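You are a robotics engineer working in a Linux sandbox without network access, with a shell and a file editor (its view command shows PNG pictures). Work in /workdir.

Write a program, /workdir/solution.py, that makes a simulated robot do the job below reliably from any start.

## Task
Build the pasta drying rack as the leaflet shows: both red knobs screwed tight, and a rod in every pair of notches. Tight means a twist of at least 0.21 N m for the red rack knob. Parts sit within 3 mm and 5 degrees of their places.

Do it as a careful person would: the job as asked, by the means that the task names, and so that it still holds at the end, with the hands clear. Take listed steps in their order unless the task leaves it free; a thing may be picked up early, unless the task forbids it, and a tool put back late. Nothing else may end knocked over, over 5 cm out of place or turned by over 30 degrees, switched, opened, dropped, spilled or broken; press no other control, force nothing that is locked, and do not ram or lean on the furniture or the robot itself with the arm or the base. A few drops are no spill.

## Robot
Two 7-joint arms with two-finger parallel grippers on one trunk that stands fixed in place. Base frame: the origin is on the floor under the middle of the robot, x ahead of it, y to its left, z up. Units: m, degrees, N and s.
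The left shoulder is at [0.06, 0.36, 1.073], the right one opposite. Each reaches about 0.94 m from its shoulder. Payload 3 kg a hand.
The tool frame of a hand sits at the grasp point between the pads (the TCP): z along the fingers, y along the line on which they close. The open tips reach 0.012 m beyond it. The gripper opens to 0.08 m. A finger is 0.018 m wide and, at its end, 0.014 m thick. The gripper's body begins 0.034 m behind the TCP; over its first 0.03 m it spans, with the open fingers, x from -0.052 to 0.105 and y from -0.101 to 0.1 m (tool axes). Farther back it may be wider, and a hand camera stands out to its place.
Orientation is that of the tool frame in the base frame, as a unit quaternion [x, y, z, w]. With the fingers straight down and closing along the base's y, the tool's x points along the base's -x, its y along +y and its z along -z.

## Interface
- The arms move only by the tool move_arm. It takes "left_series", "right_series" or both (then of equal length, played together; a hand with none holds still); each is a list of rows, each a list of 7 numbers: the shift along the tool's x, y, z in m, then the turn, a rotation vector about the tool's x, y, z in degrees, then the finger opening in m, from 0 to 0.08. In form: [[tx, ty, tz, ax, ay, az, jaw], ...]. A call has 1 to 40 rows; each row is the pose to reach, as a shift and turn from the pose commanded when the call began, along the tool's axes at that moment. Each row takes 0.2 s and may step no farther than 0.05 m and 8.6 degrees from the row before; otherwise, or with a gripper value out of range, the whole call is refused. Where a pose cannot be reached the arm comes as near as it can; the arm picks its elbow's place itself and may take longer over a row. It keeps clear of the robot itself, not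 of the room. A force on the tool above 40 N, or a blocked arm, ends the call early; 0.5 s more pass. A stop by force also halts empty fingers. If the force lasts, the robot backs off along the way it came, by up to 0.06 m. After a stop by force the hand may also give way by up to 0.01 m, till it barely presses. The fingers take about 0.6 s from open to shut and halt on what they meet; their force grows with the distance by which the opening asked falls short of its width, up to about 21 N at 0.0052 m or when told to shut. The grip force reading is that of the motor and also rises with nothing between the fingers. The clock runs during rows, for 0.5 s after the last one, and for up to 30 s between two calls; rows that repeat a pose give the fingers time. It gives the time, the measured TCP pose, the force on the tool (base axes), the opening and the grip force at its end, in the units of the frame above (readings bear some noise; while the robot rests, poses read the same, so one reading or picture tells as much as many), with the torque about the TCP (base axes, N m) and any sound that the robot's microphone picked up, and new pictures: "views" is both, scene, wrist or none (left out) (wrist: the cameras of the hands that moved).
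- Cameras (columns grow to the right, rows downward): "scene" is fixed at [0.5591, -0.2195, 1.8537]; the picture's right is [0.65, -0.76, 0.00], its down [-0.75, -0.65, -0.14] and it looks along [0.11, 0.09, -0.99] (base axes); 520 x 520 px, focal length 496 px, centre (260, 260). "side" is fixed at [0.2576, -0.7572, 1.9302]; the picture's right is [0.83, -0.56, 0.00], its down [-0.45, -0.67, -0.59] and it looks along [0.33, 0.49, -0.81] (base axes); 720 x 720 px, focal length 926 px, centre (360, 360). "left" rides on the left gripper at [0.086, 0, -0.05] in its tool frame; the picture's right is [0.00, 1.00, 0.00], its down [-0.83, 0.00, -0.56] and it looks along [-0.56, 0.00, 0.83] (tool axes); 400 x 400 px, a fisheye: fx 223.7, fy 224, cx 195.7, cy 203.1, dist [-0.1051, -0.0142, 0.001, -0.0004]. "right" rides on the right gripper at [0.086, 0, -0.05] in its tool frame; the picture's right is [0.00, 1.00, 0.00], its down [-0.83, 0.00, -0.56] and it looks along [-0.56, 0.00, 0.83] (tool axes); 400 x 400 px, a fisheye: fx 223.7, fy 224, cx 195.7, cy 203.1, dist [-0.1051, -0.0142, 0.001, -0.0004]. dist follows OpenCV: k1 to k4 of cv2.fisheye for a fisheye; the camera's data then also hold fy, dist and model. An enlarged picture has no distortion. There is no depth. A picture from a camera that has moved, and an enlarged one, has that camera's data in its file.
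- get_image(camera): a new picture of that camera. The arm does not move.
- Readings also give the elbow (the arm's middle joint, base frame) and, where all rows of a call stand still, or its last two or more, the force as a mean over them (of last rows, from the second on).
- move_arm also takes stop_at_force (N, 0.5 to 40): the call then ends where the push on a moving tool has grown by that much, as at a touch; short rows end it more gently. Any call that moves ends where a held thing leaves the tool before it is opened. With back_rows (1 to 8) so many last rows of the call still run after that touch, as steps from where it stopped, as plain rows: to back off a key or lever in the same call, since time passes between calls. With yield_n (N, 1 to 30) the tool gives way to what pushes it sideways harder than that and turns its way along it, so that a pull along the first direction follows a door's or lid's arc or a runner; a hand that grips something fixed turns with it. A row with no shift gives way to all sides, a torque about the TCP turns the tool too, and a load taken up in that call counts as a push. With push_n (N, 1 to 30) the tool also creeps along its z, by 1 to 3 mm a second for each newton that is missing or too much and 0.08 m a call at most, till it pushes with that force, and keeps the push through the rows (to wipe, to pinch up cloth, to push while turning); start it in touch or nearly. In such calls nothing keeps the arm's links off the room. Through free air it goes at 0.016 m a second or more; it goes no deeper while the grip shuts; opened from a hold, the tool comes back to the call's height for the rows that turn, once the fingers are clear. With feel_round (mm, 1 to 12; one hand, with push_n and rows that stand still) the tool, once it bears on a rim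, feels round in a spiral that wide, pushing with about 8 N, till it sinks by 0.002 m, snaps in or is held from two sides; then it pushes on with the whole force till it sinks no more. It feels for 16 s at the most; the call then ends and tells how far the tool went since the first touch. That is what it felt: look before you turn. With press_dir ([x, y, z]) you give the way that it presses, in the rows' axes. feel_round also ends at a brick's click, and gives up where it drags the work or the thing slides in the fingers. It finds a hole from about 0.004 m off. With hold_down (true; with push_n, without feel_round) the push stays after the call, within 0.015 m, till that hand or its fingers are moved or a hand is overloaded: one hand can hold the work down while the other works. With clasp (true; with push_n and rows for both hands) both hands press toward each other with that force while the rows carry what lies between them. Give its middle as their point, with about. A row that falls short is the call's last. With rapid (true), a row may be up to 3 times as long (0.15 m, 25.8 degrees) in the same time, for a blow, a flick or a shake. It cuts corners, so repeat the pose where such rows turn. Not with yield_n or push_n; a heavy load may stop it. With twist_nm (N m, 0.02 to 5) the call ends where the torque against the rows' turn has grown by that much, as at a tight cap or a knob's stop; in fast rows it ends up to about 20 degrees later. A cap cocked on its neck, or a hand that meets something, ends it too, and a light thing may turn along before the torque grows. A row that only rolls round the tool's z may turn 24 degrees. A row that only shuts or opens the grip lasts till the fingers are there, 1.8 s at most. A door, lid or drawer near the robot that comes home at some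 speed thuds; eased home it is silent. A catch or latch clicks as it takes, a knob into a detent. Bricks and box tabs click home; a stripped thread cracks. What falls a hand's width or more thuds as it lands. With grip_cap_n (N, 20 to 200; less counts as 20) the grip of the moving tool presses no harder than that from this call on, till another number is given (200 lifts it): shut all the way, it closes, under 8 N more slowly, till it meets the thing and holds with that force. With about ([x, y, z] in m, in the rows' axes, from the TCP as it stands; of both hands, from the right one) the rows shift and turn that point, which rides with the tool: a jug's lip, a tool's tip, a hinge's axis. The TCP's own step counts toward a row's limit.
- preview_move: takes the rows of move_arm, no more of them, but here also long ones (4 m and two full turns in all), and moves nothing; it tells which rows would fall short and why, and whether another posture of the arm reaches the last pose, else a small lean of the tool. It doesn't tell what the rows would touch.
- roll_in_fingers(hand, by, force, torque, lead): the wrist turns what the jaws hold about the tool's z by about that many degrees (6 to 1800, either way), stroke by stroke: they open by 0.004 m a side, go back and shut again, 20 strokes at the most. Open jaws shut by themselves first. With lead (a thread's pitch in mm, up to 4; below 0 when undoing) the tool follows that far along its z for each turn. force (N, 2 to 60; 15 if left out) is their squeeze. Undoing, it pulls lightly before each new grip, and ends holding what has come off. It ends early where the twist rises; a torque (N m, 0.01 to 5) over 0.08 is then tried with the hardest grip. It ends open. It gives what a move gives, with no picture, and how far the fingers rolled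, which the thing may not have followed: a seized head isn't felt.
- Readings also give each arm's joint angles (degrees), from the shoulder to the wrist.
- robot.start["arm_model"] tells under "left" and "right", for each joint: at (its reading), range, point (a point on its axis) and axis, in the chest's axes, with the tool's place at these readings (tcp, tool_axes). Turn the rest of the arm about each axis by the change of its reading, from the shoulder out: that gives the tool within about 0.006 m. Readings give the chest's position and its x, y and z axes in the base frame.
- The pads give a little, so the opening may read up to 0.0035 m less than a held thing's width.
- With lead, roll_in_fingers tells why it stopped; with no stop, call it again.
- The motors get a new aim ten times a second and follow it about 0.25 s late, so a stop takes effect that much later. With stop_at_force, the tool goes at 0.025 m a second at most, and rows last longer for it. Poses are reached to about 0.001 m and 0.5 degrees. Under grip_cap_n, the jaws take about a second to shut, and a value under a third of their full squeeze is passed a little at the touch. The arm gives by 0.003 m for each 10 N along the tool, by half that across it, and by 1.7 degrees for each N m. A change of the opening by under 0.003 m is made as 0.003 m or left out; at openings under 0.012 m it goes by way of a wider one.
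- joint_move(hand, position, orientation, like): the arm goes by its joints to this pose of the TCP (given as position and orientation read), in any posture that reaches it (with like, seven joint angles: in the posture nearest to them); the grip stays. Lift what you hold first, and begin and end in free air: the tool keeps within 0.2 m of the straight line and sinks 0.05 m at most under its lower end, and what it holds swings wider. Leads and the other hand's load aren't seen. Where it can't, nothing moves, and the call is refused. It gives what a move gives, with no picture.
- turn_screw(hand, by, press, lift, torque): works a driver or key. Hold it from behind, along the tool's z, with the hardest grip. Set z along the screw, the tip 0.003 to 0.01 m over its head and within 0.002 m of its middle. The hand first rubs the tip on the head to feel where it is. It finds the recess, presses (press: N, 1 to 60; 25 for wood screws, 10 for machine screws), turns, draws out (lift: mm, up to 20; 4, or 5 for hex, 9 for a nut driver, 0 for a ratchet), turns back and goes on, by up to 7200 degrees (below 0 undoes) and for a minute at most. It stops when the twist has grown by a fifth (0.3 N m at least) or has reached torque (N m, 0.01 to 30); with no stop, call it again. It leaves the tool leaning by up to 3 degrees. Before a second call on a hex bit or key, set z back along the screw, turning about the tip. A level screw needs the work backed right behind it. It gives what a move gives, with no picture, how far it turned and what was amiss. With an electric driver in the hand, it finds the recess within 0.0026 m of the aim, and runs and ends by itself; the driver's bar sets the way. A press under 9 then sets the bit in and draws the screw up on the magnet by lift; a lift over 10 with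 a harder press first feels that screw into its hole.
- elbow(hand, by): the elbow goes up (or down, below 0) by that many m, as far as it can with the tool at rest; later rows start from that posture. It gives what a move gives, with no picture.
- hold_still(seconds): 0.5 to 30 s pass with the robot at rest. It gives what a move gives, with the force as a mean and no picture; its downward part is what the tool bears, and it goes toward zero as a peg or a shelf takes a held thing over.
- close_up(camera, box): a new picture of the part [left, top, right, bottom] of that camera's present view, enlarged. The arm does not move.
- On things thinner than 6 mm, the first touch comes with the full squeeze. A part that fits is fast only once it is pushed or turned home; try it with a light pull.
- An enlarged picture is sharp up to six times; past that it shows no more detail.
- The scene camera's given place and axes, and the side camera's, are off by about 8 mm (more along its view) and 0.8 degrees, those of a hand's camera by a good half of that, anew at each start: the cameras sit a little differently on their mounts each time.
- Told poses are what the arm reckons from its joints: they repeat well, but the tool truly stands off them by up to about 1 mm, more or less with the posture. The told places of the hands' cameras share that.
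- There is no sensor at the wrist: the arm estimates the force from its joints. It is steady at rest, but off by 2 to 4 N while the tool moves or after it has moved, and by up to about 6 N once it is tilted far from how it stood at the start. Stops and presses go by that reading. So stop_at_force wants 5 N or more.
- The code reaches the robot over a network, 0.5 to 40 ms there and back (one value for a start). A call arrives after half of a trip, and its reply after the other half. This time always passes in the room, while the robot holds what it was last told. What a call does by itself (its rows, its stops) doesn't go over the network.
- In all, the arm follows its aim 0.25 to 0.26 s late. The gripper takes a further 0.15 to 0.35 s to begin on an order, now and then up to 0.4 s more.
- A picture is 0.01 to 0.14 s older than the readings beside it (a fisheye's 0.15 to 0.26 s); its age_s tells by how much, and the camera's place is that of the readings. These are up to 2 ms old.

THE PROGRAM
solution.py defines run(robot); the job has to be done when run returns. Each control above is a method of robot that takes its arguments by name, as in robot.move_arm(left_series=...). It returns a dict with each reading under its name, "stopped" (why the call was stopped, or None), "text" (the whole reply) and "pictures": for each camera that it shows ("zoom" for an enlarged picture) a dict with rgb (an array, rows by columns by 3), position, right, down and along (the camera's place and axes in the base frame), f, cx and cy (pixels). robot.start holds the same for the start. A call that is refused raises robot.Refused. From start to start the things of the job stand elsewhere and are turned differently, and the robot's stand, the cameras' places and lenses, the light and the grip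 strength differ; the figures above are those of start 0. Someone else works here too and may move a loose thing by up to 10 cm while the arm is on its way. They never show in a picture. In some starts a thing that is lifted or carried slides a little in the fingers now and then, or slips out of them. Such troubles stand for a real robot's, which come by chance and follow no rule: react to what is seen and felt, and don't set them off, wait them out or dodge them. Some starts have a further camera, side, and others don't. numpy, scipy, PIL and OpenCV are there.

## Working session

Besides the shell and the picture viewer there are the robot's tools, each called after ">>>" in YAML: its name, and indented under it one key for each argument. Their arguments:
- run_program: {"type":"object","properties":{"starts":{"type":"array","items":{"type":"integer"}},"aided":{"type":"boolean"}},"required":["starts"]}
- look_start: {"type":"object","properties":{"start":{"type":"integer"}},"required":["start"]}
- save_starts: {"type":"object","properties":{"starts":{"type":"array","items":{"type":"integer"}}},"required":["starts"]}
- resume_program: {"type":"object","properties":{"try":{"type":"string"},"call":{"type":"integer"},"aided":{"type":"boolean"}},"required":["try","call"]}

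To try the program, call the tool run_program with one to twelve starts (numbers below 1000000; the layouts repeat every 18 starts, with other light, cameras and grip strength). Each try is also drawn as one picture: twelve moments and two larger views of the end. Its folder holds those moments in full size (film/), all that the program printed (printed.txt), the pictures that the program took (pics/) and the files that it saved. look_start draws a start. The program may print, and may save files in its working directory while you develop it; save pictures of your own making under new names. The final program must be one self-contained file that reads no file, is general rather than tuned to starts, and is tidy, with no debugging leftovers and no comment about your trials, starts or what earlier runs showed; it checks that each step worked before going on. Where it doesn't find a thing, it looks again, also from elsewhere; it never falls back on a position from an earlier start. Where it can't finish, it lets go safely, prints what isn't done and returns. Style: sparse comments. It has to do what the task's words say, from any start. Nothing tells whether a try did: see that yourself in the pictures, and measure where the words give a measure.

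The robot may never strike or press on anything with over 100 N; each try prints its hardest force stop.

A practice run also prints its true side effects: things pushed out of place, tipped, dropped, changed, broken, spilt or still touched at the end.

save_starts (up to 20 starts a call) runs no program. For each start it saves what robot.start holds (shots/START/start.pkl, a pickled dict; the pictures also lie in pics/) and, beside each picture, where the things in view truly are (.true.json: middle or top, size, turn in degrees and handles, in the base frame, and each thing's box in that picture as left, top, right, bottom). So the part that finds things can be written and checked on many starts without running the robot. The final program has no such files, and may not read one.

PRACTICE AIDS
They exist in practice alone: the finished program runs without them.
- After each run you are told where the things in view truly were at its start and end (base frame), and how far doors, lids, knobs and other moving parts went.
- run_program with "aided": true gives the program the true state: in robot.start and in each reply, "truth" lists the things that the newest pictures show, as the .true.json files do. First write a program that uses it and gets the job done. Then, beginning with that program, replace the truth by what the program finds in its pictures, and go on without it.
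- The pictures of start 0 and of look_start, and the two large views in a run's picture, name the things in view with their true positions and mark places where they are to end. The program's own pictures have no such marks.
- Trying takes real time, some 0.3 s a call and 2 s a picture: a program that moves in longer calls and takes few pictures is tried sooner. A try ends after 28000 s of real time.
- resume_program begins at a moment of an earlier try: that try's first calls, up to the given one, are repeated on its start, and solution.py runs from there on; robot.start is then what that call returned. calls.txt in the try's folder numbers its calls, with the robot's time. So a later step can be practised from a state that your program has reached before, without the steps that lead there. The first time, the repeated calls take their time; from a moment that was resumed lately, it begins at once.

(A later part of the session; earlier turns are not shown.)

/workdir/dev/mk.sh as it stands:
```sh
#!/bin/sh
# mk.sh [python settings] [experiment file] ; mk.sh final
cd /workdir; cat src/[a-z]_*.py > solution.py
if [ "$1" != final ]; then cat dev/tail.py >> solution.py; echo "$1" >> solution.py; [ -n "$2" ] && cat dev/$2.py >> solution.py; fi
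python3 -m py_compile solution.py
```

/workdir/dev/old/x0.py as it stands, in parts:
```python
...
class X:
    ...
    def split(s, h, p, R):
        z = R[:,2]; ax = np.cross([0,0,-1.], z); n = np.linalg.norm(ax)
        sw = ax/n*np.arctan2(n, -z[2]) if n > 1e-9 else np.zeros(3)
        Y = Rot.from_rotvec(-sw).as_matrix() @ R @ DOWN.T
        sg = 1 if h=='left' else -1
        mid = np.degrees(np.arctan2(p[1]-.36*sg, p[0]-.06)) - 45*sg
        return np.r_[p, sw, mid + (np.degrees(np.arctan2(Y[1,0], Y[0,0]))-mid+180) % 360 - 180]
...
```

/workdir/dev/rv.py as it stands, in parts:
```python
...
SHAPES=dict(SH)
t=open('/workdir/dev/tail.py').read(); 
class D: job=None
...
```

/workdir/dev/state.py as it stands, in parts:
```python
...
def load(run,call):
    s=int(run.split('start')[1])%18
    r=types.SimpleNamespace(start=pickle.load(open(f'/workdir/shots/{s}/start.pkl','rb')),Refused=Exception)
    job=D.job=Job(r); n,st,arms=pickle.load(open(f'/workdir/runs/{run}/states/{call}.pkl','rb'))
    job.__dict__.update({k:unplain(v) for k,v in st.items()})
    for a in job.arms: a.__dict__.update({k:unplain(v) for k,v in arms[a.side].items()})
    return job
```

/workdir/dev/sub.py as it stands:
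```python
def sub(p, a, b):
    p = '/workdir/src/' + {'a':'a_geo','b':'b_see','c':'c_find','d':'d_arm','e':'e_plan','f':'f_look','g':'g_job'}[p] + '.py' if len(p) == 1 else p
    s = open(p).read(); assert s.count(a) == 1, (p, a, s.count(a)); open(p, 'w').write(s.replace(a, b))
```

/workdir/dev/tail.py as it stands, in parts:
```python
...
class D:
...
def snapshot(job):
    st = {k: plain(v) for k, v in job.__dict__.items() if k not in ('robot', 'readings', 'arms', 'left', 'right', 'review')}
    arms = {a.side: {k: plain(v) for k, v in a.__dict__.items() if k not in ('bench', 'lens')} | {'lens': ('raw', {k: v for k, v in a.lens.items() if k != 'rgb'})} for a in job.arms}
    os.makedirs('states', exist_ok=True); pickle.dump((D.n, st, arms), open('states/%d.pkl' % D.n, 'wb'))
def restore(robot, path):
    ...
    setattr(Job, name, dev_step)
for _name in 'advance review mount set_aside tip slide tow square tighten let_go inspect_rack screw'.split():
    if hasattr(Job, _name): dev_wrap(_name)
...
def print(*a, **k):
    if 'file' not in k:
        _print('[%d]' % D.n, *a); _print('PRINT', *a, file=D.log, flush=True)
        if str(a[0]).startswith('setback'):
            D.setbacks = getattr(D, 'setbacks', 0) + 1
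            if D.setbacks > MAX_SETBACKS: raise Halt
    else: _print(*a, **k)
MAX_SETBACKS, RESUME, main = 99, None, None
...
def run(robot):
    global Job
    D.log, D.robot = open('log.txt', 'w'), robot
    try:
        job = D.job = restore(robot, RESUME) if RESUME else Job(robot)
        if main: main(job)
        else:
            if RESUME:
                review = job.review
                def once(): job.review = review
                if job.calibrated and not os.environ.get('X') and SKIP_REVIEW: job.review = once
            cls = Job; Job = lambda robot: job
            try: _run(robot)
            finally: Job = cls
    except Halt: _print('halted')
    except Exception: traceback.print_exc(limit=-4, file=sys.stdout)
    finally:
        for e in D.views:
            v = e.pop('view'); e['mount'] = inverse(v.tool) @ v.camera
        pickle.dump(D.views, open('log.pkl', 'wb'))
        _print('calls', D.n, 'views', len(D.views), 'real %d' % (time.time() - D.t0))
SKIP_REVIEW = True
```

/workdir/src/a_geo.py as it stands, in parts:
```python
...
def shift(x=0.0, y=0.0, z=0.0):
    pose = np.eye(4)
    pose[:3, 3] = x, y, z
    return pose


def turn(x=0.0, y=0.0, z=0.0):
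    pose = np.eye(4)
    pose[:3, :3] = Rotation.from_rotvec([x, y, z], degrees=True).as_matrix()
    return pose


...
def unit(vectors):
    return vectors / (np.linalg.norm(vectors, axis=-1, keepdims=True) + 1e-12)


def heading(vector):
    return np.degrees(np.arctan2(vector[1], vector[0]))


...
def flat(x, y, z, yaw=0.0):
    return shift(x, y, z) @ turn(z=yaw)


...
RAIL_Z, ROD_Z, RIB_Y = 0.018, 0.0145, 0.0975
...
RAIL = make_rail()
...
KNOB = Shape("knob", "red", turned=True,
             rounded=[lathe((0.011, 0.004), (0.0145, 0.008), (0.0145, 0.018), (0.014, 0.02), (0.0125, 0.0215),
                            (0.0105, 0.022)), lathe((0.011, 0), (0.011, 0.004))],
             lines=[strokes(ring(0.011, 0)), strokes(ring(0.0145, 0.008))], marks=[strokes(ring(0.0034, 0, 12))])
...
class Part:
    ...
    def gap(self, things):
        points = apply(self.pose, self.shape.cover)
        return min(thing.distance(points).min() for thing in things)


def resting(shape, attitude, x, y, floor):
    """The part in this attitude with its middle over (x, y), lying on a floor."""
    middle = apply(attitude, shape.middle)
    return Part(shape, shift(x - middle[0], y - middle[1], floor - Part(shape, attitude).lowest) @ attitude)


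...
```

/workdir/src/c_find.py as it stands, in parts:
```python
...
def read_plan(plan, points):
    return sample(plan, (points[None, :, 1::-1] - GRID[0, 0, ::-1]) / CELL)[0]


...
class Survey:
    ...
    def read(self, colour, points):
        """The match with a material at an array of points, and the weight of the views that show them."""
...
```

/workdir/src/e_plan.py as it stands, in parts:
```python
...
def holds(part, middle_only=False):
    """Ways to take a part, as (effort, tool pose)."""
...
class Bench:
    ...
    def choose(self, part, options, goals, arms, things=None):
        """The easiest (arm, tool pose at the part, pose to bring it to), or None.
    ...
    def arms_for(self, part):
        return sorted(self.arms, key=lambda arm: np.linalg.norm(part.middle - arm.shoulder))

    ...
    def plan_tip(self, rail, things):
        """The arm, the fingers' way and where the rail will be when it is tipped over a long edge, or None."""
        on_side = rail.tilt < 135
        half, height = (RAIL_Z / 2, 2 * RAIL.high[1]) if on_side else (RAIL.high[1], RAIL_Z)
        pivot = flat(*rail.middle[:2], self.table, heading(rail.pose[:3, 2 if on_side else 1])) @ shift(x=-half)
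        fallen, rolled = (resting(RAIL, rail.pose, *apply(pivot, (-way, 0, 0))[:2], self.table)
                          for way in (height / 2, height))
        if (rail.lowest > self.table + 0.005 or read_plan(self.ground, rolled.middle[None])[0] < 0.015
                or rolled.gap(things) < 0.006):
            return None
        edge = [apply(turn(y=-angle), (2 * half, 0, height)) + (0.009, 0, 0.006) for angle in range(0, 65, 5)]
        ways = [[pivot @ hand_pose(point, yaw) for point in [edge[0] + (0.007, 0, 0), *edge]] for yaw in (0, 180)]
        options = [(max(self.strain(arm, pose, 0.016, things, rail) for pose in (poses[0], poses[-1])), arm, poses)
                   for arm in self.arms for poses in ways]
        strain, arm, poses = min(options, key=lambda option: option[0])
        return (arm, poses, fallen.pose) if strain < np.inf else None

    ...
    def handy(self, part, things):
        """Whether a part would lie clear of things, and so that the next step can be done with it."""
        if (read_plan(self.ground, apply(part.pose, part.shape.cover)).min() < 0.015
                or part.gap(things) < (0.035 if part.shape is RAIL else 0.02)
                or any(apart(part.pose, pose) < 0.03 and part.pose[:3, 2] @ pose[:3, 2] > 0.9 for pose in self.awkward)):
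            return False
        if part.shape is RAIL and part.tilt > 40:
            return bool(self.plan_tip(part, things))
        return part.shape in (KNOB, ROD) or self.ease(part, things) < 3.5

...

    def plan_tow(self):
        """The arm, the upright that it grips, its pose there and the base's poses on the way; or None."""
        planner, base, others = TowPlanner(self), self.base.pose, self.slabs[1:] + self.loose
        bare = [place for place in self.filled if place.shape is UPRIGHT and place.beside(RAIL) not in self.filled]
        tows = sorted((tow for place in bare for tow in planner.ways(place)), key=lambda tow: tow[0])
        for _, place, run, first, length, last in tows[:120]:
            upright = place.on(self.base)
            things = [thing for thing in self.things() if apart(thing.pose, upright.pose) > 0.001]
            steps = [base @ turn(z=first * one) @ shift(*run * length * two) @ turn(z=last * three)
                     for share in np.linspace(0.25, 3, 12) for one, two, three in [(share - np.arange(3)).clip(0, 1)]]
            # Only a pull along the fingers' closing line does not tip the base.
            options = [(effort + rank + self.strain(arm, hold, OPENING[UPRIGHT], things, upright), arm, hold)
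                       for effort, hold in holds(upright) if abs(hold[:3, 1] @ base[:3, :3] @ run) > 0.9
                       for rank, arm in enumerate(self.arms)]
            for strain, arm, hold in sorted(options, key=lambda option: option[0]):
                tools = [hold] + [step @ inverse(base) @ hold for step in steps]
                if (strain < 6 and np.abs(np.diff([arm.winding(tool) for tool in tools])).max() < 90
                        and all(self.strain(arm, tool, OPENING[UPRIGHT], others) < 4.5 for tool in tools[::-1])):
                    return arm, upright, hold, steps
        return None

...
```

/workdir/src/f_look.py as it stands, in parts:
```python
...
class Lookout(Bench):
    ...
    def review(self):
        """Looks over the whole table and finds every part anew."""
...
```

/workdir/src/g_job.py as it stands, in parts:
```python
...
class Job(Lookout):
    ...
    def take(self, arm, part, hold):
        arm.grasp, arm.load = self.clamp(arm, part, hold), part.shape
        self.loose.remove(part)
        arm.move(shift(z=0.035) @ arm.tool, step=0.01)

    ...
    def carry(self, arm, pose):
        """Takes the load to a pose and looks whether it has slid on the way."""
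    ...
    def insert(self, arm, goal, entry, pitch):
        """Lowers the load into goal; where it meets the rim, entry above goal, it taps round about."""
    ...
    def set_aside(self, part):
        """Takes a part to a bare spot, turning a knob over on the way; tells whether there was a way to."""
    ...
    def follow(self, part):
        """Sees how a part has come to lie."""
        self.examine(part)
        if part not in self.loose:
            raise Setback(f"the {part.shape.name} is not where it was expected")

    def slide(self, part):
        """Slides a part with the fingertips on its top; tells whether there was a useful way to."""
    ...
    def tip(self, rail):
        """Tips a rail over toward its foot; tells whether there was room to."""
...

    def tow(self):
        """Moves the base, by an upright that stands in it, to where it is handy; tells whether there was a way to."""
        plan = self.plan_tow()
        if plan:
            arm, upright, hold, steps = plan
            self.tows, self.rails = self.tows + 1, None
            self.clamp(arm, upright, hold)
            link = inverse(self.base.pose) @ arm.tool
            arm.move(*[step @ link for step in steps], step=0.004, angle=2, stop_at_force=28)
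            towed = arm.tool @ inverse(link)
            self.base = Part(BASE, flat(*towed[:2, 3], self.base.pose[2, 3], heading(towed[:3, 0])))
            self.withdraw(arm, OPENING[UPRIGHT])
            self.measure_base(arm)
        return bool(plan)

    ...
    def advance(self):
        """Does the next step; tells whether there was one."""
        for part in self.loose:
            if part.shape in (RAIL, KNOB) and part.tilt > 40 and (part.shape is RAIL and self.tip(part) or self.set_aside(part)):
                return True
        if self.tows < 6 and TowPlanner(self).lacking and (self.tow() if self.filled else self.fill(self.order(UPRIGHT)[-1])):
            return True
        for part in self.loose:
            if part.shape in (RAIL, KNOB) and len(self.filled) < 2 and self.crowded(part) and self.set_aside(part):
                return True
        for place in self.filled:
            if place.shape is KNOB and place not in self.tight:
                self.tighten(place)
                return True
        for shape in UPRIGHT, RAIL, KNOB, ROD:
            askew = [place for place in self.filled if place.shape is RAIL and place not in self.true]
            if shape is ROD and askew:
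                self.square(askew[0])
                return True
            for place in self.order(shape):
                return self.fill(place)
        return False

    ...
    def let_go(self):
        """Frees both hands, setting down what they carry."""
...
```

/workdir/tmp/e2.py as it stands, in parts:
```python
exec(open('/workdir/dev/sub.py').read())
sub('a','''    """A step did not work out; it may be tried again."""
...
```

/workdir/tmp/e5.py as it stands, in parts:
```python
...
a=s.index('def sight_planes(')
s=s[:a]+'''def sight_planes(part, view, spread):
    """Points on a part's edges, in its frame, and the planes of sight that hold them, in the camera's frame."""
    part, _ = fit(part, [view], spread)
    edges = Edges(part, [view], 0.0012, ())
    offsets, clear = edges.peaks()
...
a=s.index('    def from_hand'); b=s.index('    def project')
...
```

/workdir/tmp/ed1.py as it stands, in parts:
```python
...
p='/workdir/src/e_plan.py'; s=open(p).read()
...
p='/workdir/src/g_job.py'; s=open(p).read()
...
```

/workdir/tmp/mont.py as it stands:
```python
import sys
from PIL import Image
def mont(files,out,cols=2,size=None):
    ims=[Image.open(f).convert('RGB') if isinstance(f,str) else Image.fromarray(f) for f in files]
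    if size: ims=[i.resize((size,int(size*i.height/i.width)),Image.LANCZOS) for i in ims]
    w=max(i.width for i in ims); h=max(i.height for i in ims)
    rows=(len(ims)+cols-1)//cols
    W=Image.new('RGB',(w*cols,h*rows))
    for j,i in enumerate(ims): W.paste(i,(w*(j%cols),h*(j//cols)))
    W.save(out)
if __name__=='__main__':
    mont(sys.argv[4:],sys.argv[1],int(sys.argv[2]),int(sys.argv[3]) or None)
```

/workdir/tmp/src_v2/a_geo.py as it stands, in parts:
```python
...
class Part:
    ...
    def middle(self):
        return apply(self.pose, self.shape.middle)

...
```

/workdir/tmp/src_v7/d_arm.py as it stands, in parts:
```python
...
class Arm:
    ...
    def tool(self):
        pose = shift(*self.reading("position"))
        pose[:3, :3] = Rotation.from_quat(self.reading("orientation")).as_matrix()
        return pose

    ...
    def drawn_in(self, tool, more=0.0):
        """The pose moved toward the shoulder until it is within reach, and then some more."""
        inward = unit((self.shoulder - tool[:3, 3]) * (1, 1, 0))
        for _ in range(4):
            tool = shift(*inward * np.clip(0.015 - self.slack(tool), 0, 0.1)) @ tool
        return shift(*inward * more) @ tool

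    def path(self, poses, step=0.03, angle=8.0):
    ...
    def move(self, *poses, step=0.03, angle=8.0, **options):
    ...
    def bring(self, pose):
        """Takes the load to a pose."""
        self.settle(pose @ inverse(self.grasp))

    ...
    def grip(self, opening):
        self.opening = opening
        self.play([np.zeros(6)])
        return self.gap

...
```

```bash
cd /workdir; (N=32 timeout 560 python dev/mock.py "range(0,9)" > tmp/m1.txt 2>&1 & N=32 timeout 560 python dev/mock.py "range(9,18)" > tmp/m2.txt 2>&1; wait); cut -c1-230 tmp/m1.txt tmp/m2.txt
```

```text
0 OK cpu 11 sim 443 short 0.000 slack 0.009 knoL25>46@0.65,0.58 knoL25>25@0.69,0.48 knoL25>46@0.65,0.60 knoL25>46@0.72,0.50 uprL20>20 [l sl20 hole+0.09 turn-7 run(-0.000,0.037) turn-14] tow(0.700,-0.018,59) uprL20>20 raiL8>8 raiL8
1 OK cpu 6 sim 409 short 0.000 slack 0.020 knoL25>46@0.63,0.65 knoL47>25@0.71,0.66 knoL25>46@0.63,0.65 uprL20>20 [l sl20 hole+0.09 turn-14 run(0.000,0.075) turn0] tow(0.674,0.098,89) uprL20>20 raiL8>8 raiL8>8 knoL0 knoL0 rodR7>22 
2 OK cpu 8 sim 422 short 0.000 slack 0.021 knoL25>46@0.68,0.58 knoL25>46@0.70,0.60 uprL20>20 [l sl20 hole-0.09 turn7 run(-0.112,0.000) turn0] tow(0.678,0.094,4) uprL20>20 raiL8>8 raiL8>8 knoL0 knoL0 rodR7>15 rodR0>37 rodR0>37 rodR
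3 OK cpu 9 sim 452 short 0.000 slack 0.021 knoL47>25@0.65,0.66 knoL25>46@0.69,0.66 uprL20>20 [l sl20 hole-0.09 turn60 run(-0.125,0.000) turn-7] tow(0.682,0.103,10) uprL20>20 raiL8>8 knoL0>0@0.62,0.68 raiL8>8 knoL0 knoL0 rodR7>15 r
4 OK cpu 5 sim 384 short 0.000 slack 0.015 uprL20>20 [l sl20 hole-0.09 turn7 run(-0.000,-0.113) turn0] tow(0.677,0.084,-87) knoL0>0@0.70,0.65 uprL20>20 raiL8>8 raiL8>8 knoL0 knoL0 rodR0>22 rodR0>37 rodR0>37 rodR0>37 rodR0>0 rodR0>
5 OK cpu 10 sim 411 short 0.000 slack 0.020 raiL8>8@0.72,0.58 knoL47>25@0.65,0.56 tip knoL25>46@0.62,0.55 uprL20>20 uprL20>20 raiL8>8 raiL8>8 knoL0 knoL0 rodR7>30 rodR0>37 rodR0>37 rodR0>37 rodR0>0 rodR7>37 rodR7>37 rodR15>37
6 OK cpu 8 sim 393 short 0.000 slack 0.019 knoL25>46@0.63,0.65 knoL25>46@0.65,0.65 uprL20>20 [l sl20 hole+0.09 turn7 run(0.050,-0.000) turn0] tow(0.702,0.082,-129) uprL20>20 raiL8>8 raiL8>8 knoL0 knoL0 rodR7>15 rodR0>37 rodR0>37 r
7 OK cpu 10 sim 456 short 0.000 slack 0.022 raiL8>7@0.72,0.60 knoL25>46@0.62,0.57 tip knoL0>0@0.67,0.56 knoL25>46@0.64,0.55 uprL20>20 [l sl20 hole+0.09 turn29 run(0.050,-0.000) turn0] tow(0.703,0.074,-133) uprL20>20 raiL8>8 raiL8>
8 OK cpu 8 sim 420 short 0.000 slack 0.019 knoL0>0@0.67,0.53 knoL25>46@0.68,0.55 uprL20>20 [r sl20 hole+0.09 turn22 run(0.000,-0.050) turn7] tow(0.724,0.022,-116) uprL20>20 raiL8>8 slide raiL8>8 knoL0 knoL0 rodR7>15 rodR0>37 rodR0
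9 OK cpu 13 sim 415 short 0.000 slack 0.020 knoL25>46@0.70,0.65 knoL25>46@0.72,0.60 uprL20>20 [r sl20 hole-0.09 turn14 run(0.000,0.062) turn0] tow(0.725,0.027,63) uprL20>20 raiL8>8 slide raiL8>8 knoL0 knoL0 rodR7>15 rodR0>37 rodR0
10 OK cpu 9 sim 411 short 0.000 slack 0.015 knoL25>46@0.65,0.58 knoL25>46@0.68,0.53 uprL20>20 [l sl20 hole+0.09 turn7 run(0.100,0.000) turn-82] tow(0.699,-0.009,62) uprL20>20 raiL8>8 raiL8>8 knoL0 knoL0 rodR7>7 rodR0>37 rodR0>37 r
11 OK cpu 4 sim 374 short 0.000 slack 0.018 uprL20>20 [l sl20 hole-0.09 turn-7 run(-0.088,0.000) turn7] tow(0.701,0.073,27) uprL20>20 raiL8>8 raiL8>8 knoL0 knoL0 rodR7>0 rodR0>37 rodR0>37 rodR0>37 rodR0>0 rodR7>37 rodR7>37 rodR15>
12 OK cpu 15 sim 435 short 0.000 slack 0.015 knoL25>46@0.65,0.65 knoL25>46@0.75,0.62 knoL25>46@0.65,0.65 knoL25>46@0.75,0.62 uprL20>20 [l sl20 hole-0.09 turn-7 run(-0.000,-0.050) turn0] tow(0.712,0.044,-117) uprL20>20 raiL8>8 raiL
13 OK cpu 8 sim 421 short 0.000 slack 0.026 knoL47>25@0.65,0.63 knoL25>46@0.65,0.65 uprL20>20 [l sl20 hole-0.09 turn45 run(-0.088,-0.000) turn22] tow(0.700,0.065,37) uprL20>20 raiL8>8 raiL8>8 knoL0 knoL0 rodR7>0 rodR0>37 rodR0>37 
14 OK cpu 4 sim 362 short 0.000 slack 0.019 uprL20>20 [l sl20 hole+0.09 turn14 run(0.087,-0.000) turn67] tow(0.696,-0.019,-120) uprL20>20 raiL8>8 raiL8>8 knoL0 knoL0 rodR7>0 rodR0>37 rodR0>37 rodR0>37 rodR0>0 rodR7>37 rodR7>37 rod
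15 OK cpu 6 sim 415 short 0.000 slack 0.015 uprL20>20 knoL0>25@0.65,0.66 knoL25>46@0.68,0.58 [l sl20 hole+0.09 turn52 run(0.100,-0.000) turn29] tow(0.708,0.059,-137) uprL20>20 raiL8>8 raiL8>8 knoL0 knoL0 rodR7>0 rodR0>37 rodR0>37 
16 OK cpu 10 sim 436 short 0.000 slack 0.030 knoL25>46@0.65,0.60 knoL0>0@0.74,0.56 knoL25>46@0.65,0.65 knoL25>46@0.72,0.57 uprL20>20 [l sl20 hole-0.09 turn0 run(-0.037,0.000) turn-37] tow(0.674,0.053,-72) uprL20>20 raiL8>8 raiL8>8
17 OK cpu 4 sim 358 short 0.000 slack 0.027 uprL20>20 [l sl20 hole-0.09 turn59 run(-0.062,0.000) turn7] tow(0.696,0.070,59) uprL20>20 raiL8>8 raiL8>8 knoL0 knoL0 rodR7>15 rodR0>37 rodR0>37 rodR0>37 rodR0>0 rodR7>37 rodR7>37 rodR15
```

```bash
cd /workdir; grep -c "over_table" src/e_plan.py; sh dev/mk.sh final; wc -l solution.py; cp -r src tmp/src_v8
```

```text
2
2133 solution.py
```

>>> run_program:
  starts: [37,41]

```text
start 37: the program ran to its end; ended at 1112 s after 686 calls; force stops 0; side effects: none; picture: runs/043_start37/film.png
truly, at the start (base frame, m): pasta rack base middle [0.749, 0.098, 0.755], turned 105.0 degrees; pasta rack upright middle [0.845, 0.344, 0.843], turned -110.0 degrees; notched rail middle [0.809, 0.495, 0.765], turned -110.0 degrees; pasta rack upright middle [0.779, 0.368, 0.843], turned -110.0 degrees; notched rail middle [0.789, 0.441, 0.765], turned -110.0 degrees; drying rod middle [0.667, -0.202, 0.76], turned 170.0 degrees; drying rod middle [0.695, -0.207, 0.76], turned -10.0 degrees; drying rod middle [0.726, -0.212, 0.76], turned 170.0 degrees; drying rod middle [0.755, -0.217, 0.76], turned 170.0 degrees; drying rod middle [0.785, -0.222, 0.76], turned 170.0 degrees; drying rod middle [0.814, -0.227, 0.76], turned 170.0 degrees; drying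 rod middle [0.843, -0.232, 0.76], turned -10.0 degrees; drying rod middle [0.874, -0.237, 0.76], turned 170.0 degrees; red rack knob middle [0.671, 0.324, 0.751], turned 94.0 degrees; red rack knob middle [0.744, 0.314, 0.753], turned -23.0 degrees
truly, at the end (base frame, m): pasta rack base middle [0.689, 0.098, 0.755], turned 95.0 degrees; pasta rack upright middle [0.697, 0.008, 0.85], turned -174.0 degrees; notched rail middle [0.697, 0.008, 0.929], turned -86.0 degrees; pasta rack upright middle [0.682, 0.188, 0.85], turned -175.0 degrees; notched rail middle [0.682, 0.187, 0.929], turned -85.0 degrees; drying rod middle [0.797, 0.107, 0.934], turned 5.0 degrees; drying rod middle [0.771, 0.104, 0.934], turned 5.0 degrees; drying rod middle [0.745, 0.102, 0.934], turned 5.0 degrees; drying rod middle [0.719, 0.1, 0.934], turned 5.0 degrees; drying rod middle [0.659, 0.096, 0.934], turned -175.0 degrees; drying rod middle [0.633, 0.094, 0.934], turned -175.0 degrees; drying rod middle [0.607, 0.091, 0.934], turned 5.0 degrees; drying rod middle [0.582, 0.09, 0.934], turned 5.0 degrees; red rack knob middle [0.681, 0.188, 0.949], turned -27.0 degrees; red rack knob middle [0.697, 0.008, 0.949], turned -18.0 degrees; orange tea towel middle [0.718, -0.527, 0.761], its own corners [[0.66, -0.425, 0.741], [0.747, -0.456, 0.741], [0.809, -0.473, 0.741], [0.709, -0.637, 0.741]], 25% lying open
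the rack is built

start 41: the program ran to its end; ended at 3861 s after 2216 calls; force stops 0; side effects: none; picture: runs/043_start41/film.png
truly, at the start (base frame, m): pasta rack base middle [0.726, 0.048, 0.755], turned -99.0 degrees; pasta rack upright middle [0.857, 0.305, 0.843], turned -99.0 degrees; notched rail middle [0.795, 0.447, 0.765], turned -99.0 degrees; pasta rack upright middle [0.788, 0.316, 0.843], turned -99.0 degrees; notched rail middle [0.737, 0.263, 0.753], turned -101.0 degrees; drying rod middle [0.671, -0.319, 0.76], turned -166.0 degrees; drying rod middle [0.699, -0.312, 0.76], turned 14.0 degrees; drying rod middle [0.729, -0.305, 0.76], turned -166.0 degrees; drying rod middle [0.759, -0.298, 0.76], turned -166.0 degrees; drying rod middle [0.788, -0.291, 0.76], turned -166.0 degrees; drying rod middle [0.817, -0.284, 0.76], turned -166.0 degrees; drying rod middle [0.845, -0.277, 0.76], turned 14.0 degrees; drying rod middle [0.875, -0.269, 0.76], turned -166.0 degrees; red rack knob middle [0.693, 0.344, 0.767], turned -122.0 degrees; red rack knob middle [0.605, 0.363, 0.751], turned -57.0 degrees; pasta rack parts board middle [0.783, 0.378, 0.752], turned -99.0 degrees
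truly, at the end (base frame, m): pasta rack base middle [0.726, 0.048, 0.755], turned -99.0 degrees; pasta rack upright middle [0.857, 0.305, 0.843], turned -99.0 degrees; notched rail middle [0.795, 0.447, 0.765], turned -99.0 degrees; pasta rack upright middle [0.788, 0.316, 0.843], turned -99.0 degrees; notched rail middle [0.667, 0.581, 0.749], turned -53.0 degrees; drying rod middle [0.671, -0.319, 0.76], turned -166.0 degrees; drying rod middle [0.699, -0.312, 0.76], turned 14.0 degrees; drying rod middle [0.729, -0.305, 0.76], turned -166.0 degrees; drying rod middle [0.759, -0.298, 0.76], turned -166.0 degrees; drying rod middle [0.788, -0.291, 0.76], turned -166.0 degrees; drying rod middle [0.817, -0.284, 0.76], turned -166.0 degrees; drying rod middle [0.845, -0.277, 0.76], turned 14.0 degrees; drying rod middle [0.875, -0.269, 0.76], turned -166.0 degrees; red rack knob middle [0.693, 0.344, 0.767], turned -122.0 degrees; red rack knob middle [0.675, 0.696, 0.751], turned -124.0 degrees; orange tea towel middle [0.718, -0.577, 0.761], its own corners [[0.66, -0.475, 0.741], [0.747, -0.506, 0.741], [0.809, -0.523, 0.741], [0.709, -0.687, 0.741]], 25% lying open
setback: stopped in row 4 (left hand): the held thing left the tool; the commanded pose is now the measured one
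setback: the rail is not where it was expected
setback: the rail is not where it was expected
setback: the rail is not where it was expected
setback: the rail is not where it was expected
setback: the knob is not where it was
setback: the rail is not where it was expected
setback: the rail is not where it was expected
setback: the rail is not where it was expected
setback: the rail is not where it was expected
setback: the rail is not where it was expected
setback: the rail is not where it was expected
setback: the rail is not where it was expected
setback: the rail is not where it was expected
setback: the rail is not where it was expected
setback: the rail is not where it was expected
setback: the rail is not where it was
setback: the rail is not where it was expected
setback: the rail is not where it was expected
setback: the rail is not where it was expected
not done: 2 x upright not in place; 2 x rail not in place; 2 x knob not in place; 8 x rod not in place
```

```bash
cd /workdir; ls runs/043_start41 | head; ls runs/043_start41/pics | wc -l; sed -n 1,400p runs/043_start41/calls.txt | cut -c1-110 | awk 'NR>60 && NR<200' | head -60
```

```text
calls.txt
film
film.png
pics
printed.txt
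solution.py
1162
61 125.6 s move_arm
62 126.6 s hold_still
63 126.6 s close_up
64 130.0 s move_arm
65 131.0 s hold_still
66 131.0 s close_up
67 133.9 s move_arm
68 134.9 s hold_still
69 134.9 s close_up
70 139.3 s move_arm
71 140.3 s hold_still
72 140.3 s close_up
73 141.7 s move_arm
74 142.6 s move_arm
75 143.5 s move_arm
76 144.4 s move_arm
77 146.2 s move_arm
78 147.3 s move_arm
79 148.6 s move_arm
80 149.9 s move_arm
81 151.0 s move_arm
82 152.3 s move_arm
83 154.9 s move_arm
84 158.8 s move_arm
85 159.8 s hold_still
86 159.8 s close_up
87 161.3 s move_arm
88 162.3 s hold_still
89 162.3 s close_up
90 163.8 s move_arm
91 164.8 s hold_still
92 164.8 s close_up
93 169.6 s move_arm
94 174.5 s move_arm
95 175.5 s hold_still
96 175.5 s close_up
97 177.0 s move_arm
98 178.0 s hold_still
99 178.1 s close_up
100 179.6 s move_arm
101 180.6 s hold_still
102 180.6 s close_up
103 182.2 s move_arm
104 183.2 s hold_still
105 183.2 s close_up
106 187.6 s move_arm
107 188.6 s hold_still
108 188.6 s close_up
109 191.7 s move_arm
110 192.7 s hold_still
111 192.7 s close_up
112 201.6 s move_arm
113 202.7 s hold_still
114 202.7 s close_up
115 208.9 s move_arm
116 209.9 s hold_still
117 209.9 s close_up
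118 215.6 s move_arm
119 217.9 s joint_move
120 222.2 s move_arm
```

View /workdir/runs/043_start41/film.png

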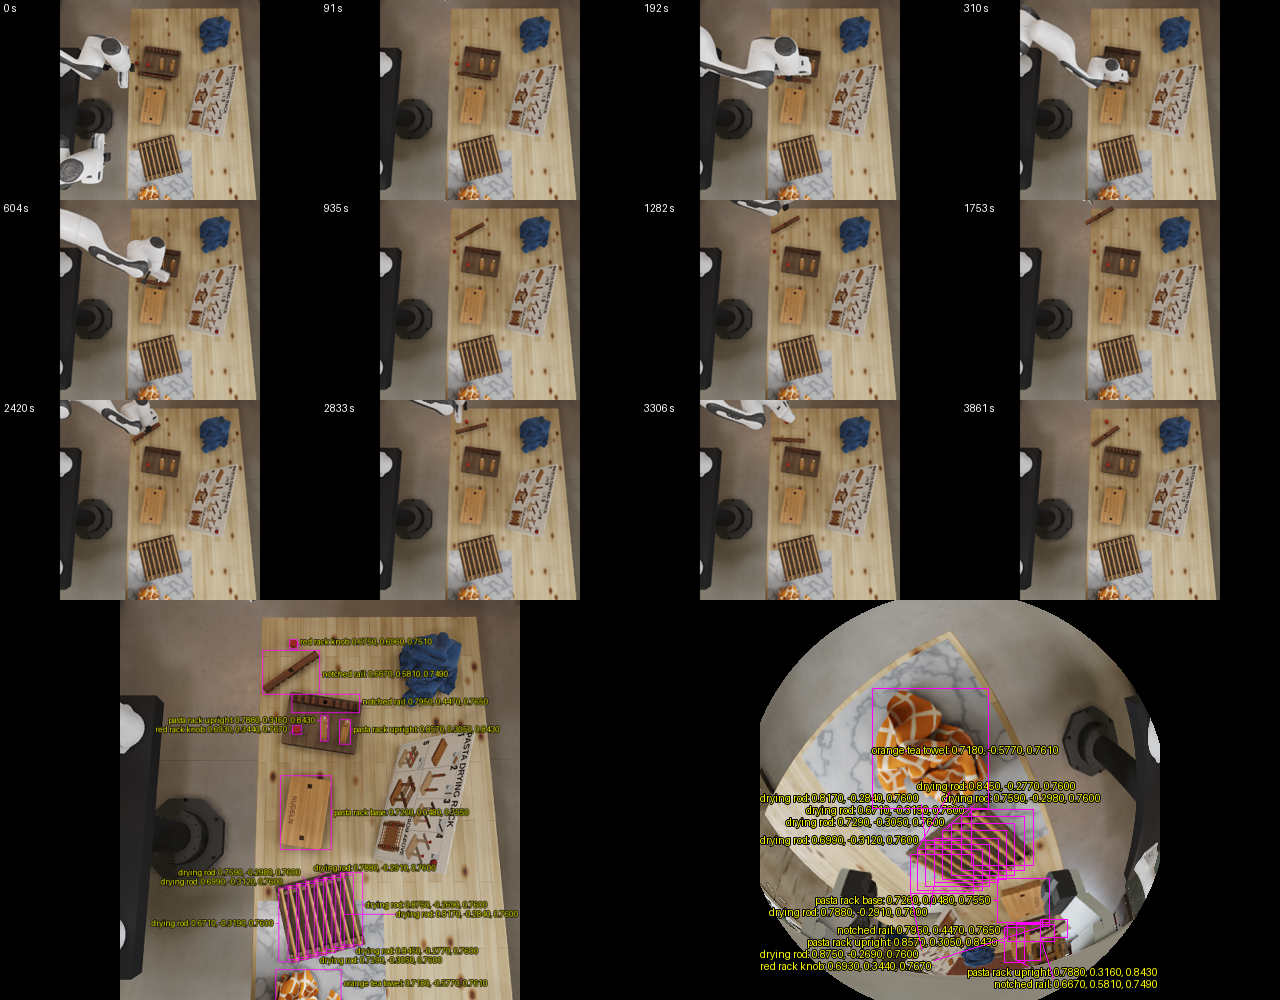

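```bash
cd /workdir; cat runs/043_start41/printed.txt | head -8 | cut -c1-200; ls runs/043_start41/pics | sed -n '60,70p'; python - <<'E'
import glob,sys,cv2
sys.path.insert(0,'/workdir/tmp')
from mont import mont
F=sorted(glob.glob('/workdir/runs/043_start41/pics/*zoom*.png')+glob.glob('/workdir/runs/043_start41/pics/*zoom*.jpg'),key=lambda f:int(f.split('/')[-1].split('_')[0]))
print(len(F))
ims=[]
for f in F[19:19+90]:
    im=cv2.resize(cv2.imread(f)[...,::-1],(160,160)).copy(); cv2.putText(im,f.split('/')[-1].split('_')[0],(3,14),0,.5,(0,255,0),1); ims.append(im)
mont(ims,'/workdir/tmp/a.png',10,160)
E
```

```text
setback: stopped in row 4 (left hand): the held thing left the tool; the commanded pose is now the measured one
setback: the rail is not where it was expected
setback: the rail is not where it was expected
setback: the rail is not where it was expected
setback: the rail is not where it was expected
setback: the knob is not where it was
setback: the rail is not where it was expected
setback: the rail is not where it was expected
1026_zoom.png
1029_zoom.json
1029_zoom.png
1036_zoom.json
1036_zoom.png
1039_zoom.json
1039_zoom.png
1042_zoom.json
1042_zoom.png
1049_zoom.json
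1049_zoom.png
577
```

View /workdir/tmp/a.png

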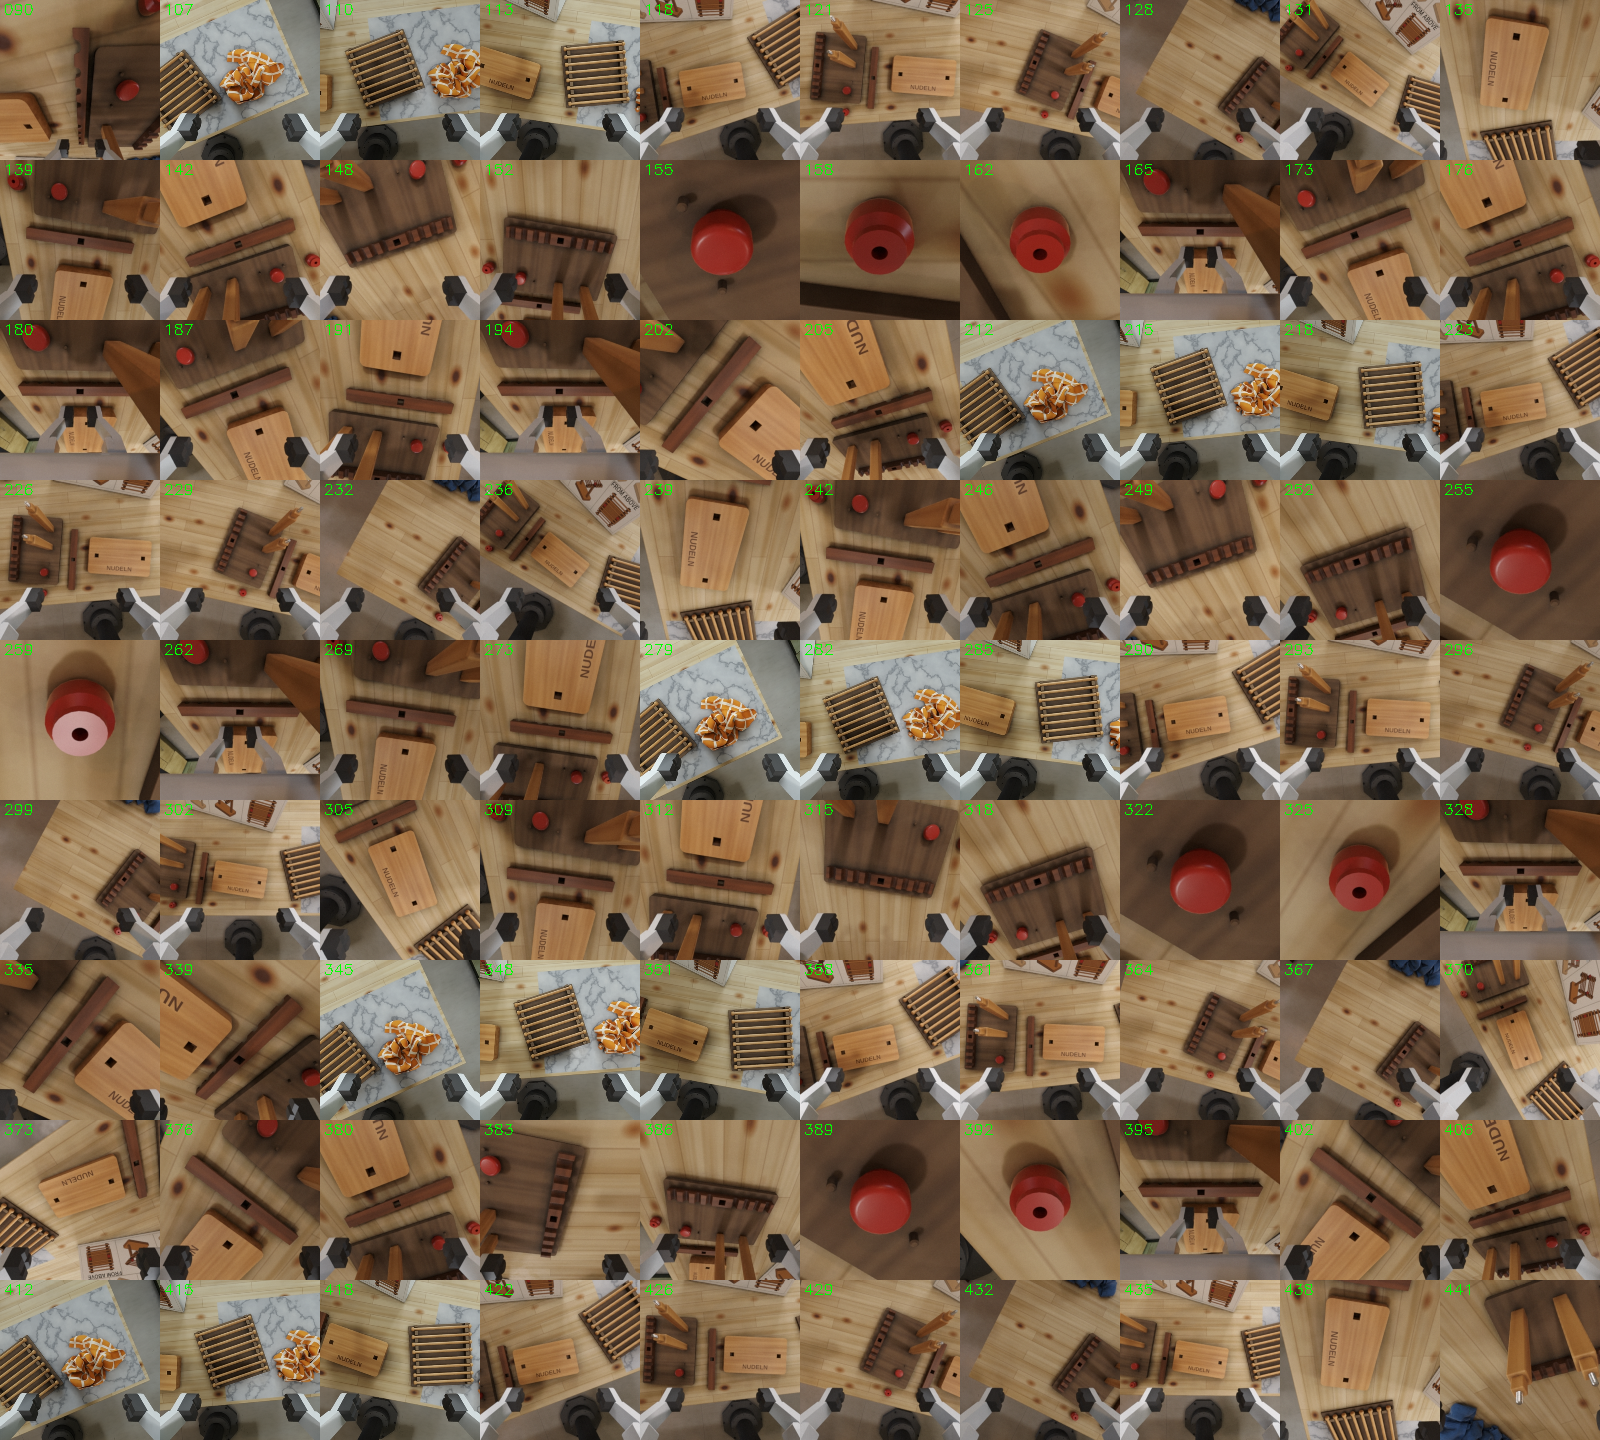

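```bash
cd /workdir; cat > tmp/e3.py <<'E'
exec(open('/workdir/dev/sub.py').read())
sub('e','''        """The arm, the fingers' way and where the rail will be when it is tipped over a long edge, or None."""
        on_side = rail.tilt < 135
        half, height = (RAIL_Z / 2, 2 * RAIL.high[1]) if on_side else (RAIL.high[1], RAIL_Z)
        pivot = flat(*rail.middle[:2], self.table, heading(rail.pose[:3, 2 if on_side else 1])) @ shift(x=-half)
''','''        """The arm, the fingers' way and where a rail that lies on its side will be once it is tipped over, or None."""
        height = 2 * RAIL.high[1]
        pivot = flat(*rail.middle[:2], self.table, heading(rail.pose[:3, 2])) @ shift(x=-RAIL_Z / 2)
''')
sub('e','(2 * half, 0, height))','(RAIL_Z, 0, height))')
sub('e','''        if part.shape is RAIL and part.tilt > 40:
''','''        if part.shape is RAIL and 40 < part.tilt < 135:
''')
sub('e','''    def plan_tow(self):
''','''    def plan_roll(self, rail):
        """Like choose, for resting an upturned rail so far over a slab's edge that it rolls off onto its side."""
        ledges, things = [], self.things(rail)
        for (effort, slab), side, along in itertools.product(LEDGES(self), range(4), (0, -0.04, 0.04)):
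            edge = slab.pose @ turn(z=90 * side) @ shift(slab.shape.high[side % 2], along)
            above, below = (Part(RAIL, edge @ shift(x, 0, z) @ turn(z=90)) for x, z in [(0, 0), (0.035, slab.shape.low[2])])
            others = [thing for thing in things if thing is not slab]
            if read_plan(self.ground, below.corners).min() > 0.025 and min(above.gap(others), below.gap(others)) > 0.015:
                ledges += [(effort + abs(along), edge @ turn(y=ROLL) @ shift(OVER, 0, RAIL_Z) @ turn(z=spin) @ turn(x=180))
                           for spin in (90, -90)]
        ledges.sort(key=lambda ledge: ledge[0])
        return self.choose(rail, holds(rail), lambda arm, grasp: ledges, self.arms_for(rail))

    def plan_tow(self):
''')
sub('g','''    def tow(self):
''','''    def roll(self, rail):
        """Rolls an upturned rail onto its side; tells whether there was a way to."""
        plan = self.plan_roll(rail)
        if plan:
            arm, hold, pose = plan
            self.take(arm, rail, hold)
            self.carry(arm, shift(z=0.03) @ pose)
            arm.bring(shift(z=0.002) @ pose)
            arm.load = None
            arm.grip(0.065)
            arm.move(shift(z=0.05) @ arm.tool, step=0.012)
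            outward = unit(-pose[:3, 2] * (1, 1, 0))
            self.loose.append(resting(RAIL, turn(z=heading(pose[:3, 0])), *(pose[:3, 3] + 0.01 * outward)[:2], self.table))
            self.follow(self.loose[-1])
        return bool(plan)

    def right_up(self, part):
        """Takes a step toward getting a rail or knob the right way up; tells whether there was one."""
        if part.shape is RAIL and (self.tip(part) if part.tilt < 135 else self.roll(part)):
            return True
        return self.set_aside(part)

    def tow(self):
''')
sub('g','''        for part in self.loose:
            if part.shape in (RAIL, KNOB) and part.tilt > 40 and (part.shape is RAIL and self.tip(part) or self.set_aside(part)):
                return True
''','''        if any(self.right_up(part) for part in self.loose if part.shape in (RAIL, KNOB) and part.tilt > 40):
            return True
''')
sub('/workdir/dev/tail.py','set_aside tip slide','set_aside tip roll slide')
E
python tmp/e3.py; cat > dev/exp_roll.py <<'E'
def main(job):
    if not job.calibrated:
        for arm in job.arms: arm.move(arm.drawn_in(shift(z=max(0, arm.home[2, 3] - arm.tool[2, 3])) @ arm.tool))
        job.review(); snapshot(job); print('state',D.n)
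    for _ in range(STEPS):
        rail=next((p for p in job.loose if p.shape is RAIL and p.tilt>40),None)
        if not rail: break
        try: print('step',rail.middle,rail.tilt,job.right_up(rail) or job.slide(rail))
        except Setback as e: print('setback',e); job.let_go(); job.review()
        print([(t['centre'],t['yaw'],t['tilt']) for t in D.views[-1]['truth'] if 'rail' in t['name']])
E
sh dev/mk.sh "ROLL,OVER,STEPS=20,.004,4; LEDGES=lambda s:[(0,s.base),(1,s.board)]" exp_roll; sed -n 50,60p runs/043_start41/calls.txt; ls runs/043_start41/pics | sort -n | grep png | sed -n 18,26p
```

```text
50 99.2 s move_arm
51 104.8 s move_arm
52 107.6 s move_arm
53 108.6 s hold_still
54 108.6 s close_up
55 112.6 s move_arm
56 113.6 s hold_still
57 113.6 s close_up
58 117.7 s move_arm
59 118.7 s hold_still
60 118.7 s close_up
068_zoom.png
072_zoom.png
076_zoom.png
080_zoom.png
083_zoom.png
087_zoom.png
090_zoom.png
107_zoom.png
110_zoom.png
```

>>> resume_program:
  try: "043_start41"
  call: 82
  aided: true

```text
start 41: the program ran to its end; ended at 152 s after 0 calls; force stops 0; side effects: none; picture: runs/044_start41/film.png
truly, at the start (base frame, m): pasta rack base middle [0.726, 0.048, 0.755], turned -99.0 degrees; pasta rack upright middle [0.857, 0.305, 0.843], turned -99.0 degrees; notched rail middle [0.795, 0.447, 0.765], turned -99.0 degrees; pasta rack upright middle [0.788, 0.316, 0.843], turned -99.0 degrees; notched rail middle [0.737, 0.263, 0.753], turned -101.0 degrees; drying rod middle [0.671, -0.319, 0.76], turned -166.0 degrees; drying rod middle [0.699, -0.312, 0.76], turned 14.0 degrees; drying rod middle [0.729, -0.305, 0.76], turned -166.0 degrees; drying rod middle [0.759, -0.298, 0.76], turned -166.0 degrees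; drying rod middle [0.788, -0.291, 0.76], turned -166.0 degrees; drying rod middle [0.817, -0.284, 0.76], turned -166.0 degrees; drying rod middle [0.845, -0.277, 0.76], turned 14.0 degrees; drying rod middle [0.875, -0.269, 0.76], turned -166.0 degrees; red rack knob middle [0.693, 0.344, 0.767], turned -122.0 degrees; red rack knob middle [0.605, 0.363, 0.751], turned -57.0 degrees; pasta rack parts board middle [0.783, 0.378, 0.752], turned -99.0 degrees
truly, at the end (base frame, m): 
Traceback (most recent call last):
  File "solution.py", line 1704, in __init__
    super().__init__(robot)
    ~~~~~~~~~~~~~~~~^^^^^^^
  File "solution.py", line 1395, in __init__
    super().__init__(robot)
    ~~~~~~~~~~~~~~~~^^^^^^^
  File "solution.py", line 989, in __init__
    self.arms = self.left, self.right = Arm(self, "left"), Arm(self, "right")
                                        ~~~^^^^^^^^^^^^^^
  File "solution.py", line 772, in __init__
    self.lens = start["pictures"][side]
                ~~~~~~~~~~~~~~~~~^^^^^^
KeyError: 'left'
calls 0 views 0 real 100
```

>>> save_starts:
  starts: [41]

```text
shots/41: start.pkl, pics/000_scene.true.json, pics/000_right.true.json, pics/000_left.true.json, pics/000_side.true.json
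```

```bash
cd /workdir; cat > tmp/e4.py <<'E'
exec(open('/workdir/dev/sub.py').read())
sub('/workdir/dev/tail.py','''        job = D.job = restore(robot, RESUME) if RESUME else Job(robot)
''','''        if FRESH:
            import types
            job = D.job = Job(types.SimpleNamespace(start=pickle.load(open('/workdir/shots/%d/start.pkl' % FRESH, 'rb'))))
            job.robot, job.readings = robot, robot.start
        else: job = D.job = restore(robot, RESUME) if RESUME else Job(robot)
''')
sub('/workdir/dev/tail.py','SKIP_REVIEW = True','SKIP_REVIEW = True; FRESH = None')
E
python tmp/e4.py; sh dev/mk.sh "FRESH=41; ROLL,OVER,STEPS=20,.004,4; LEDGES=lambda s:[(0,s.base),(1,s.board)]" exp_roll
```

```text
(no output)
```

>>> resume_program:
  try: "043_start41"
  call: 82
  aided: true

```text
start 41: the program ran to its end; ended at 384 s after 122 calls; force stops 0; side effects: none; picture: runs/046_start41/film.png
truly, at the start (base frame, m): pasta rack base middle [0.726, 0.048, 0.755], turned -99.0 degrees; pasta rack upright middle [0.857, 0.305, 0.843], turned -99.0 degrees; notched rail middle [0.795, 0.447, 0.765], turned -99.0 degrees; pasta rack upright middle [0.788, 0.316, 0.843], turned -99.0 degrees; notched rail middle [0.737, 0.263, 0.753], turned -101.0 degrees; drying rod middle [0.671, -0.319, 0.76], turned -166.0 degrees; drying rod middle [0.699, -0.312, 0.76], turned 14.0 degrees; drying rod middle [0.729, -0.305, 0.76], turned -166.0 degrees; drying rod middle [0.759, -0.298, 0.76], turned -166.0 degrees; drying rod middle [0.788, -0.291, 0.76], turned -166.0 degrees; drying rod middle [0.817, -0.284, 0.76], turned -166.0 degrees; drying rod middle [0.845, -0.277, 0.76], turned 14.0 degrees; drying rod middle [0.875,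 -0.269, 0.76], turned -166.0 degrees; red rack knob middle [0.693, 0.344, 0.767], turned -122.0 degrees; red rack knob middle [0.605, 0.363, 0.751], turned -57.0 degrees; pasta rack parts board middle [0.783, 0.378, 0.752], turned -99.0 degrees
truly, at the end (base frame, m): pasta rack base middle [0.726, 0.048, 0.755], turned -99.0 degrees; pasta rack upright middle [0.857, 0.305, 0.843], turned -99.0 degrees; notched rail middle [0.795, 0.447, 0.765], turned -99.0 degrees; pasta rack upright middle [0.788, 0.316, 0.843], turned -99.0 degrees; notched rail middle [0.581, 0.105, 0.749], turned 173.0 degrees; drying rod middle [0.671, -0.319, 0.76], turned -166.0 degrees; drying rod middle [0.699, -0.312, 0.76], turned 14.0 degrees; drying rod middle [0.729, -0.305, 0.76], turned -166.0 degrees; drying rod middle [0.759, -0.298, 0.76], turned -166.0 degrees; drying rod middle [0.788, -0.291, 0.76], turned -166.0 degrees; drying rod middle [0.817, -0.284, 0.76], turned -166.0 degrees; drying rod middle [0.845, -0.277, 0.76], turned 14.0 degrees; drying rod middle [0.875, -0.269, 0.76], turned -166.0 degrees; red rack knob middle [0.693, 0.344, 0.767], turned -122.0 degrees; red rack knob middle [0.605, 0.363, 0.751], turned -57.0 degrees; orange tea towel middle [0.718, -0.577, 0.761], its own corners [[0.66, -0.475, 0.741], [0.747, -0.506, 0.741], [0.809, -0.523, 0.741], [0.709, -0.687, 0.741]], 25% lying open
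[73] state 73
[95] step [0.7337 0.2428 0.7504] 178.90813977974256 True
[95] [([0.795, 0.447, 0.765], -99.0, 0), ([0.643, 0.061, 0.753], 173.0, 90)]
[109] step [0.6436 0.0601 0.7535] 87.88300274534016 True
[109] [([0.795, 0.447, 0.765], -99.0, 0), ([0.601, 0.103, 0.753], 173.0, 90)]
[122] step [0.6009 0.103  0.7544] 90.61375506624238 True
[122] [([0.795, 0.447, 0.765], -99.0, 0), ([0.581, 0.105, 0.749], 173.0, 0)]
calls 122 views 29 real 217
```

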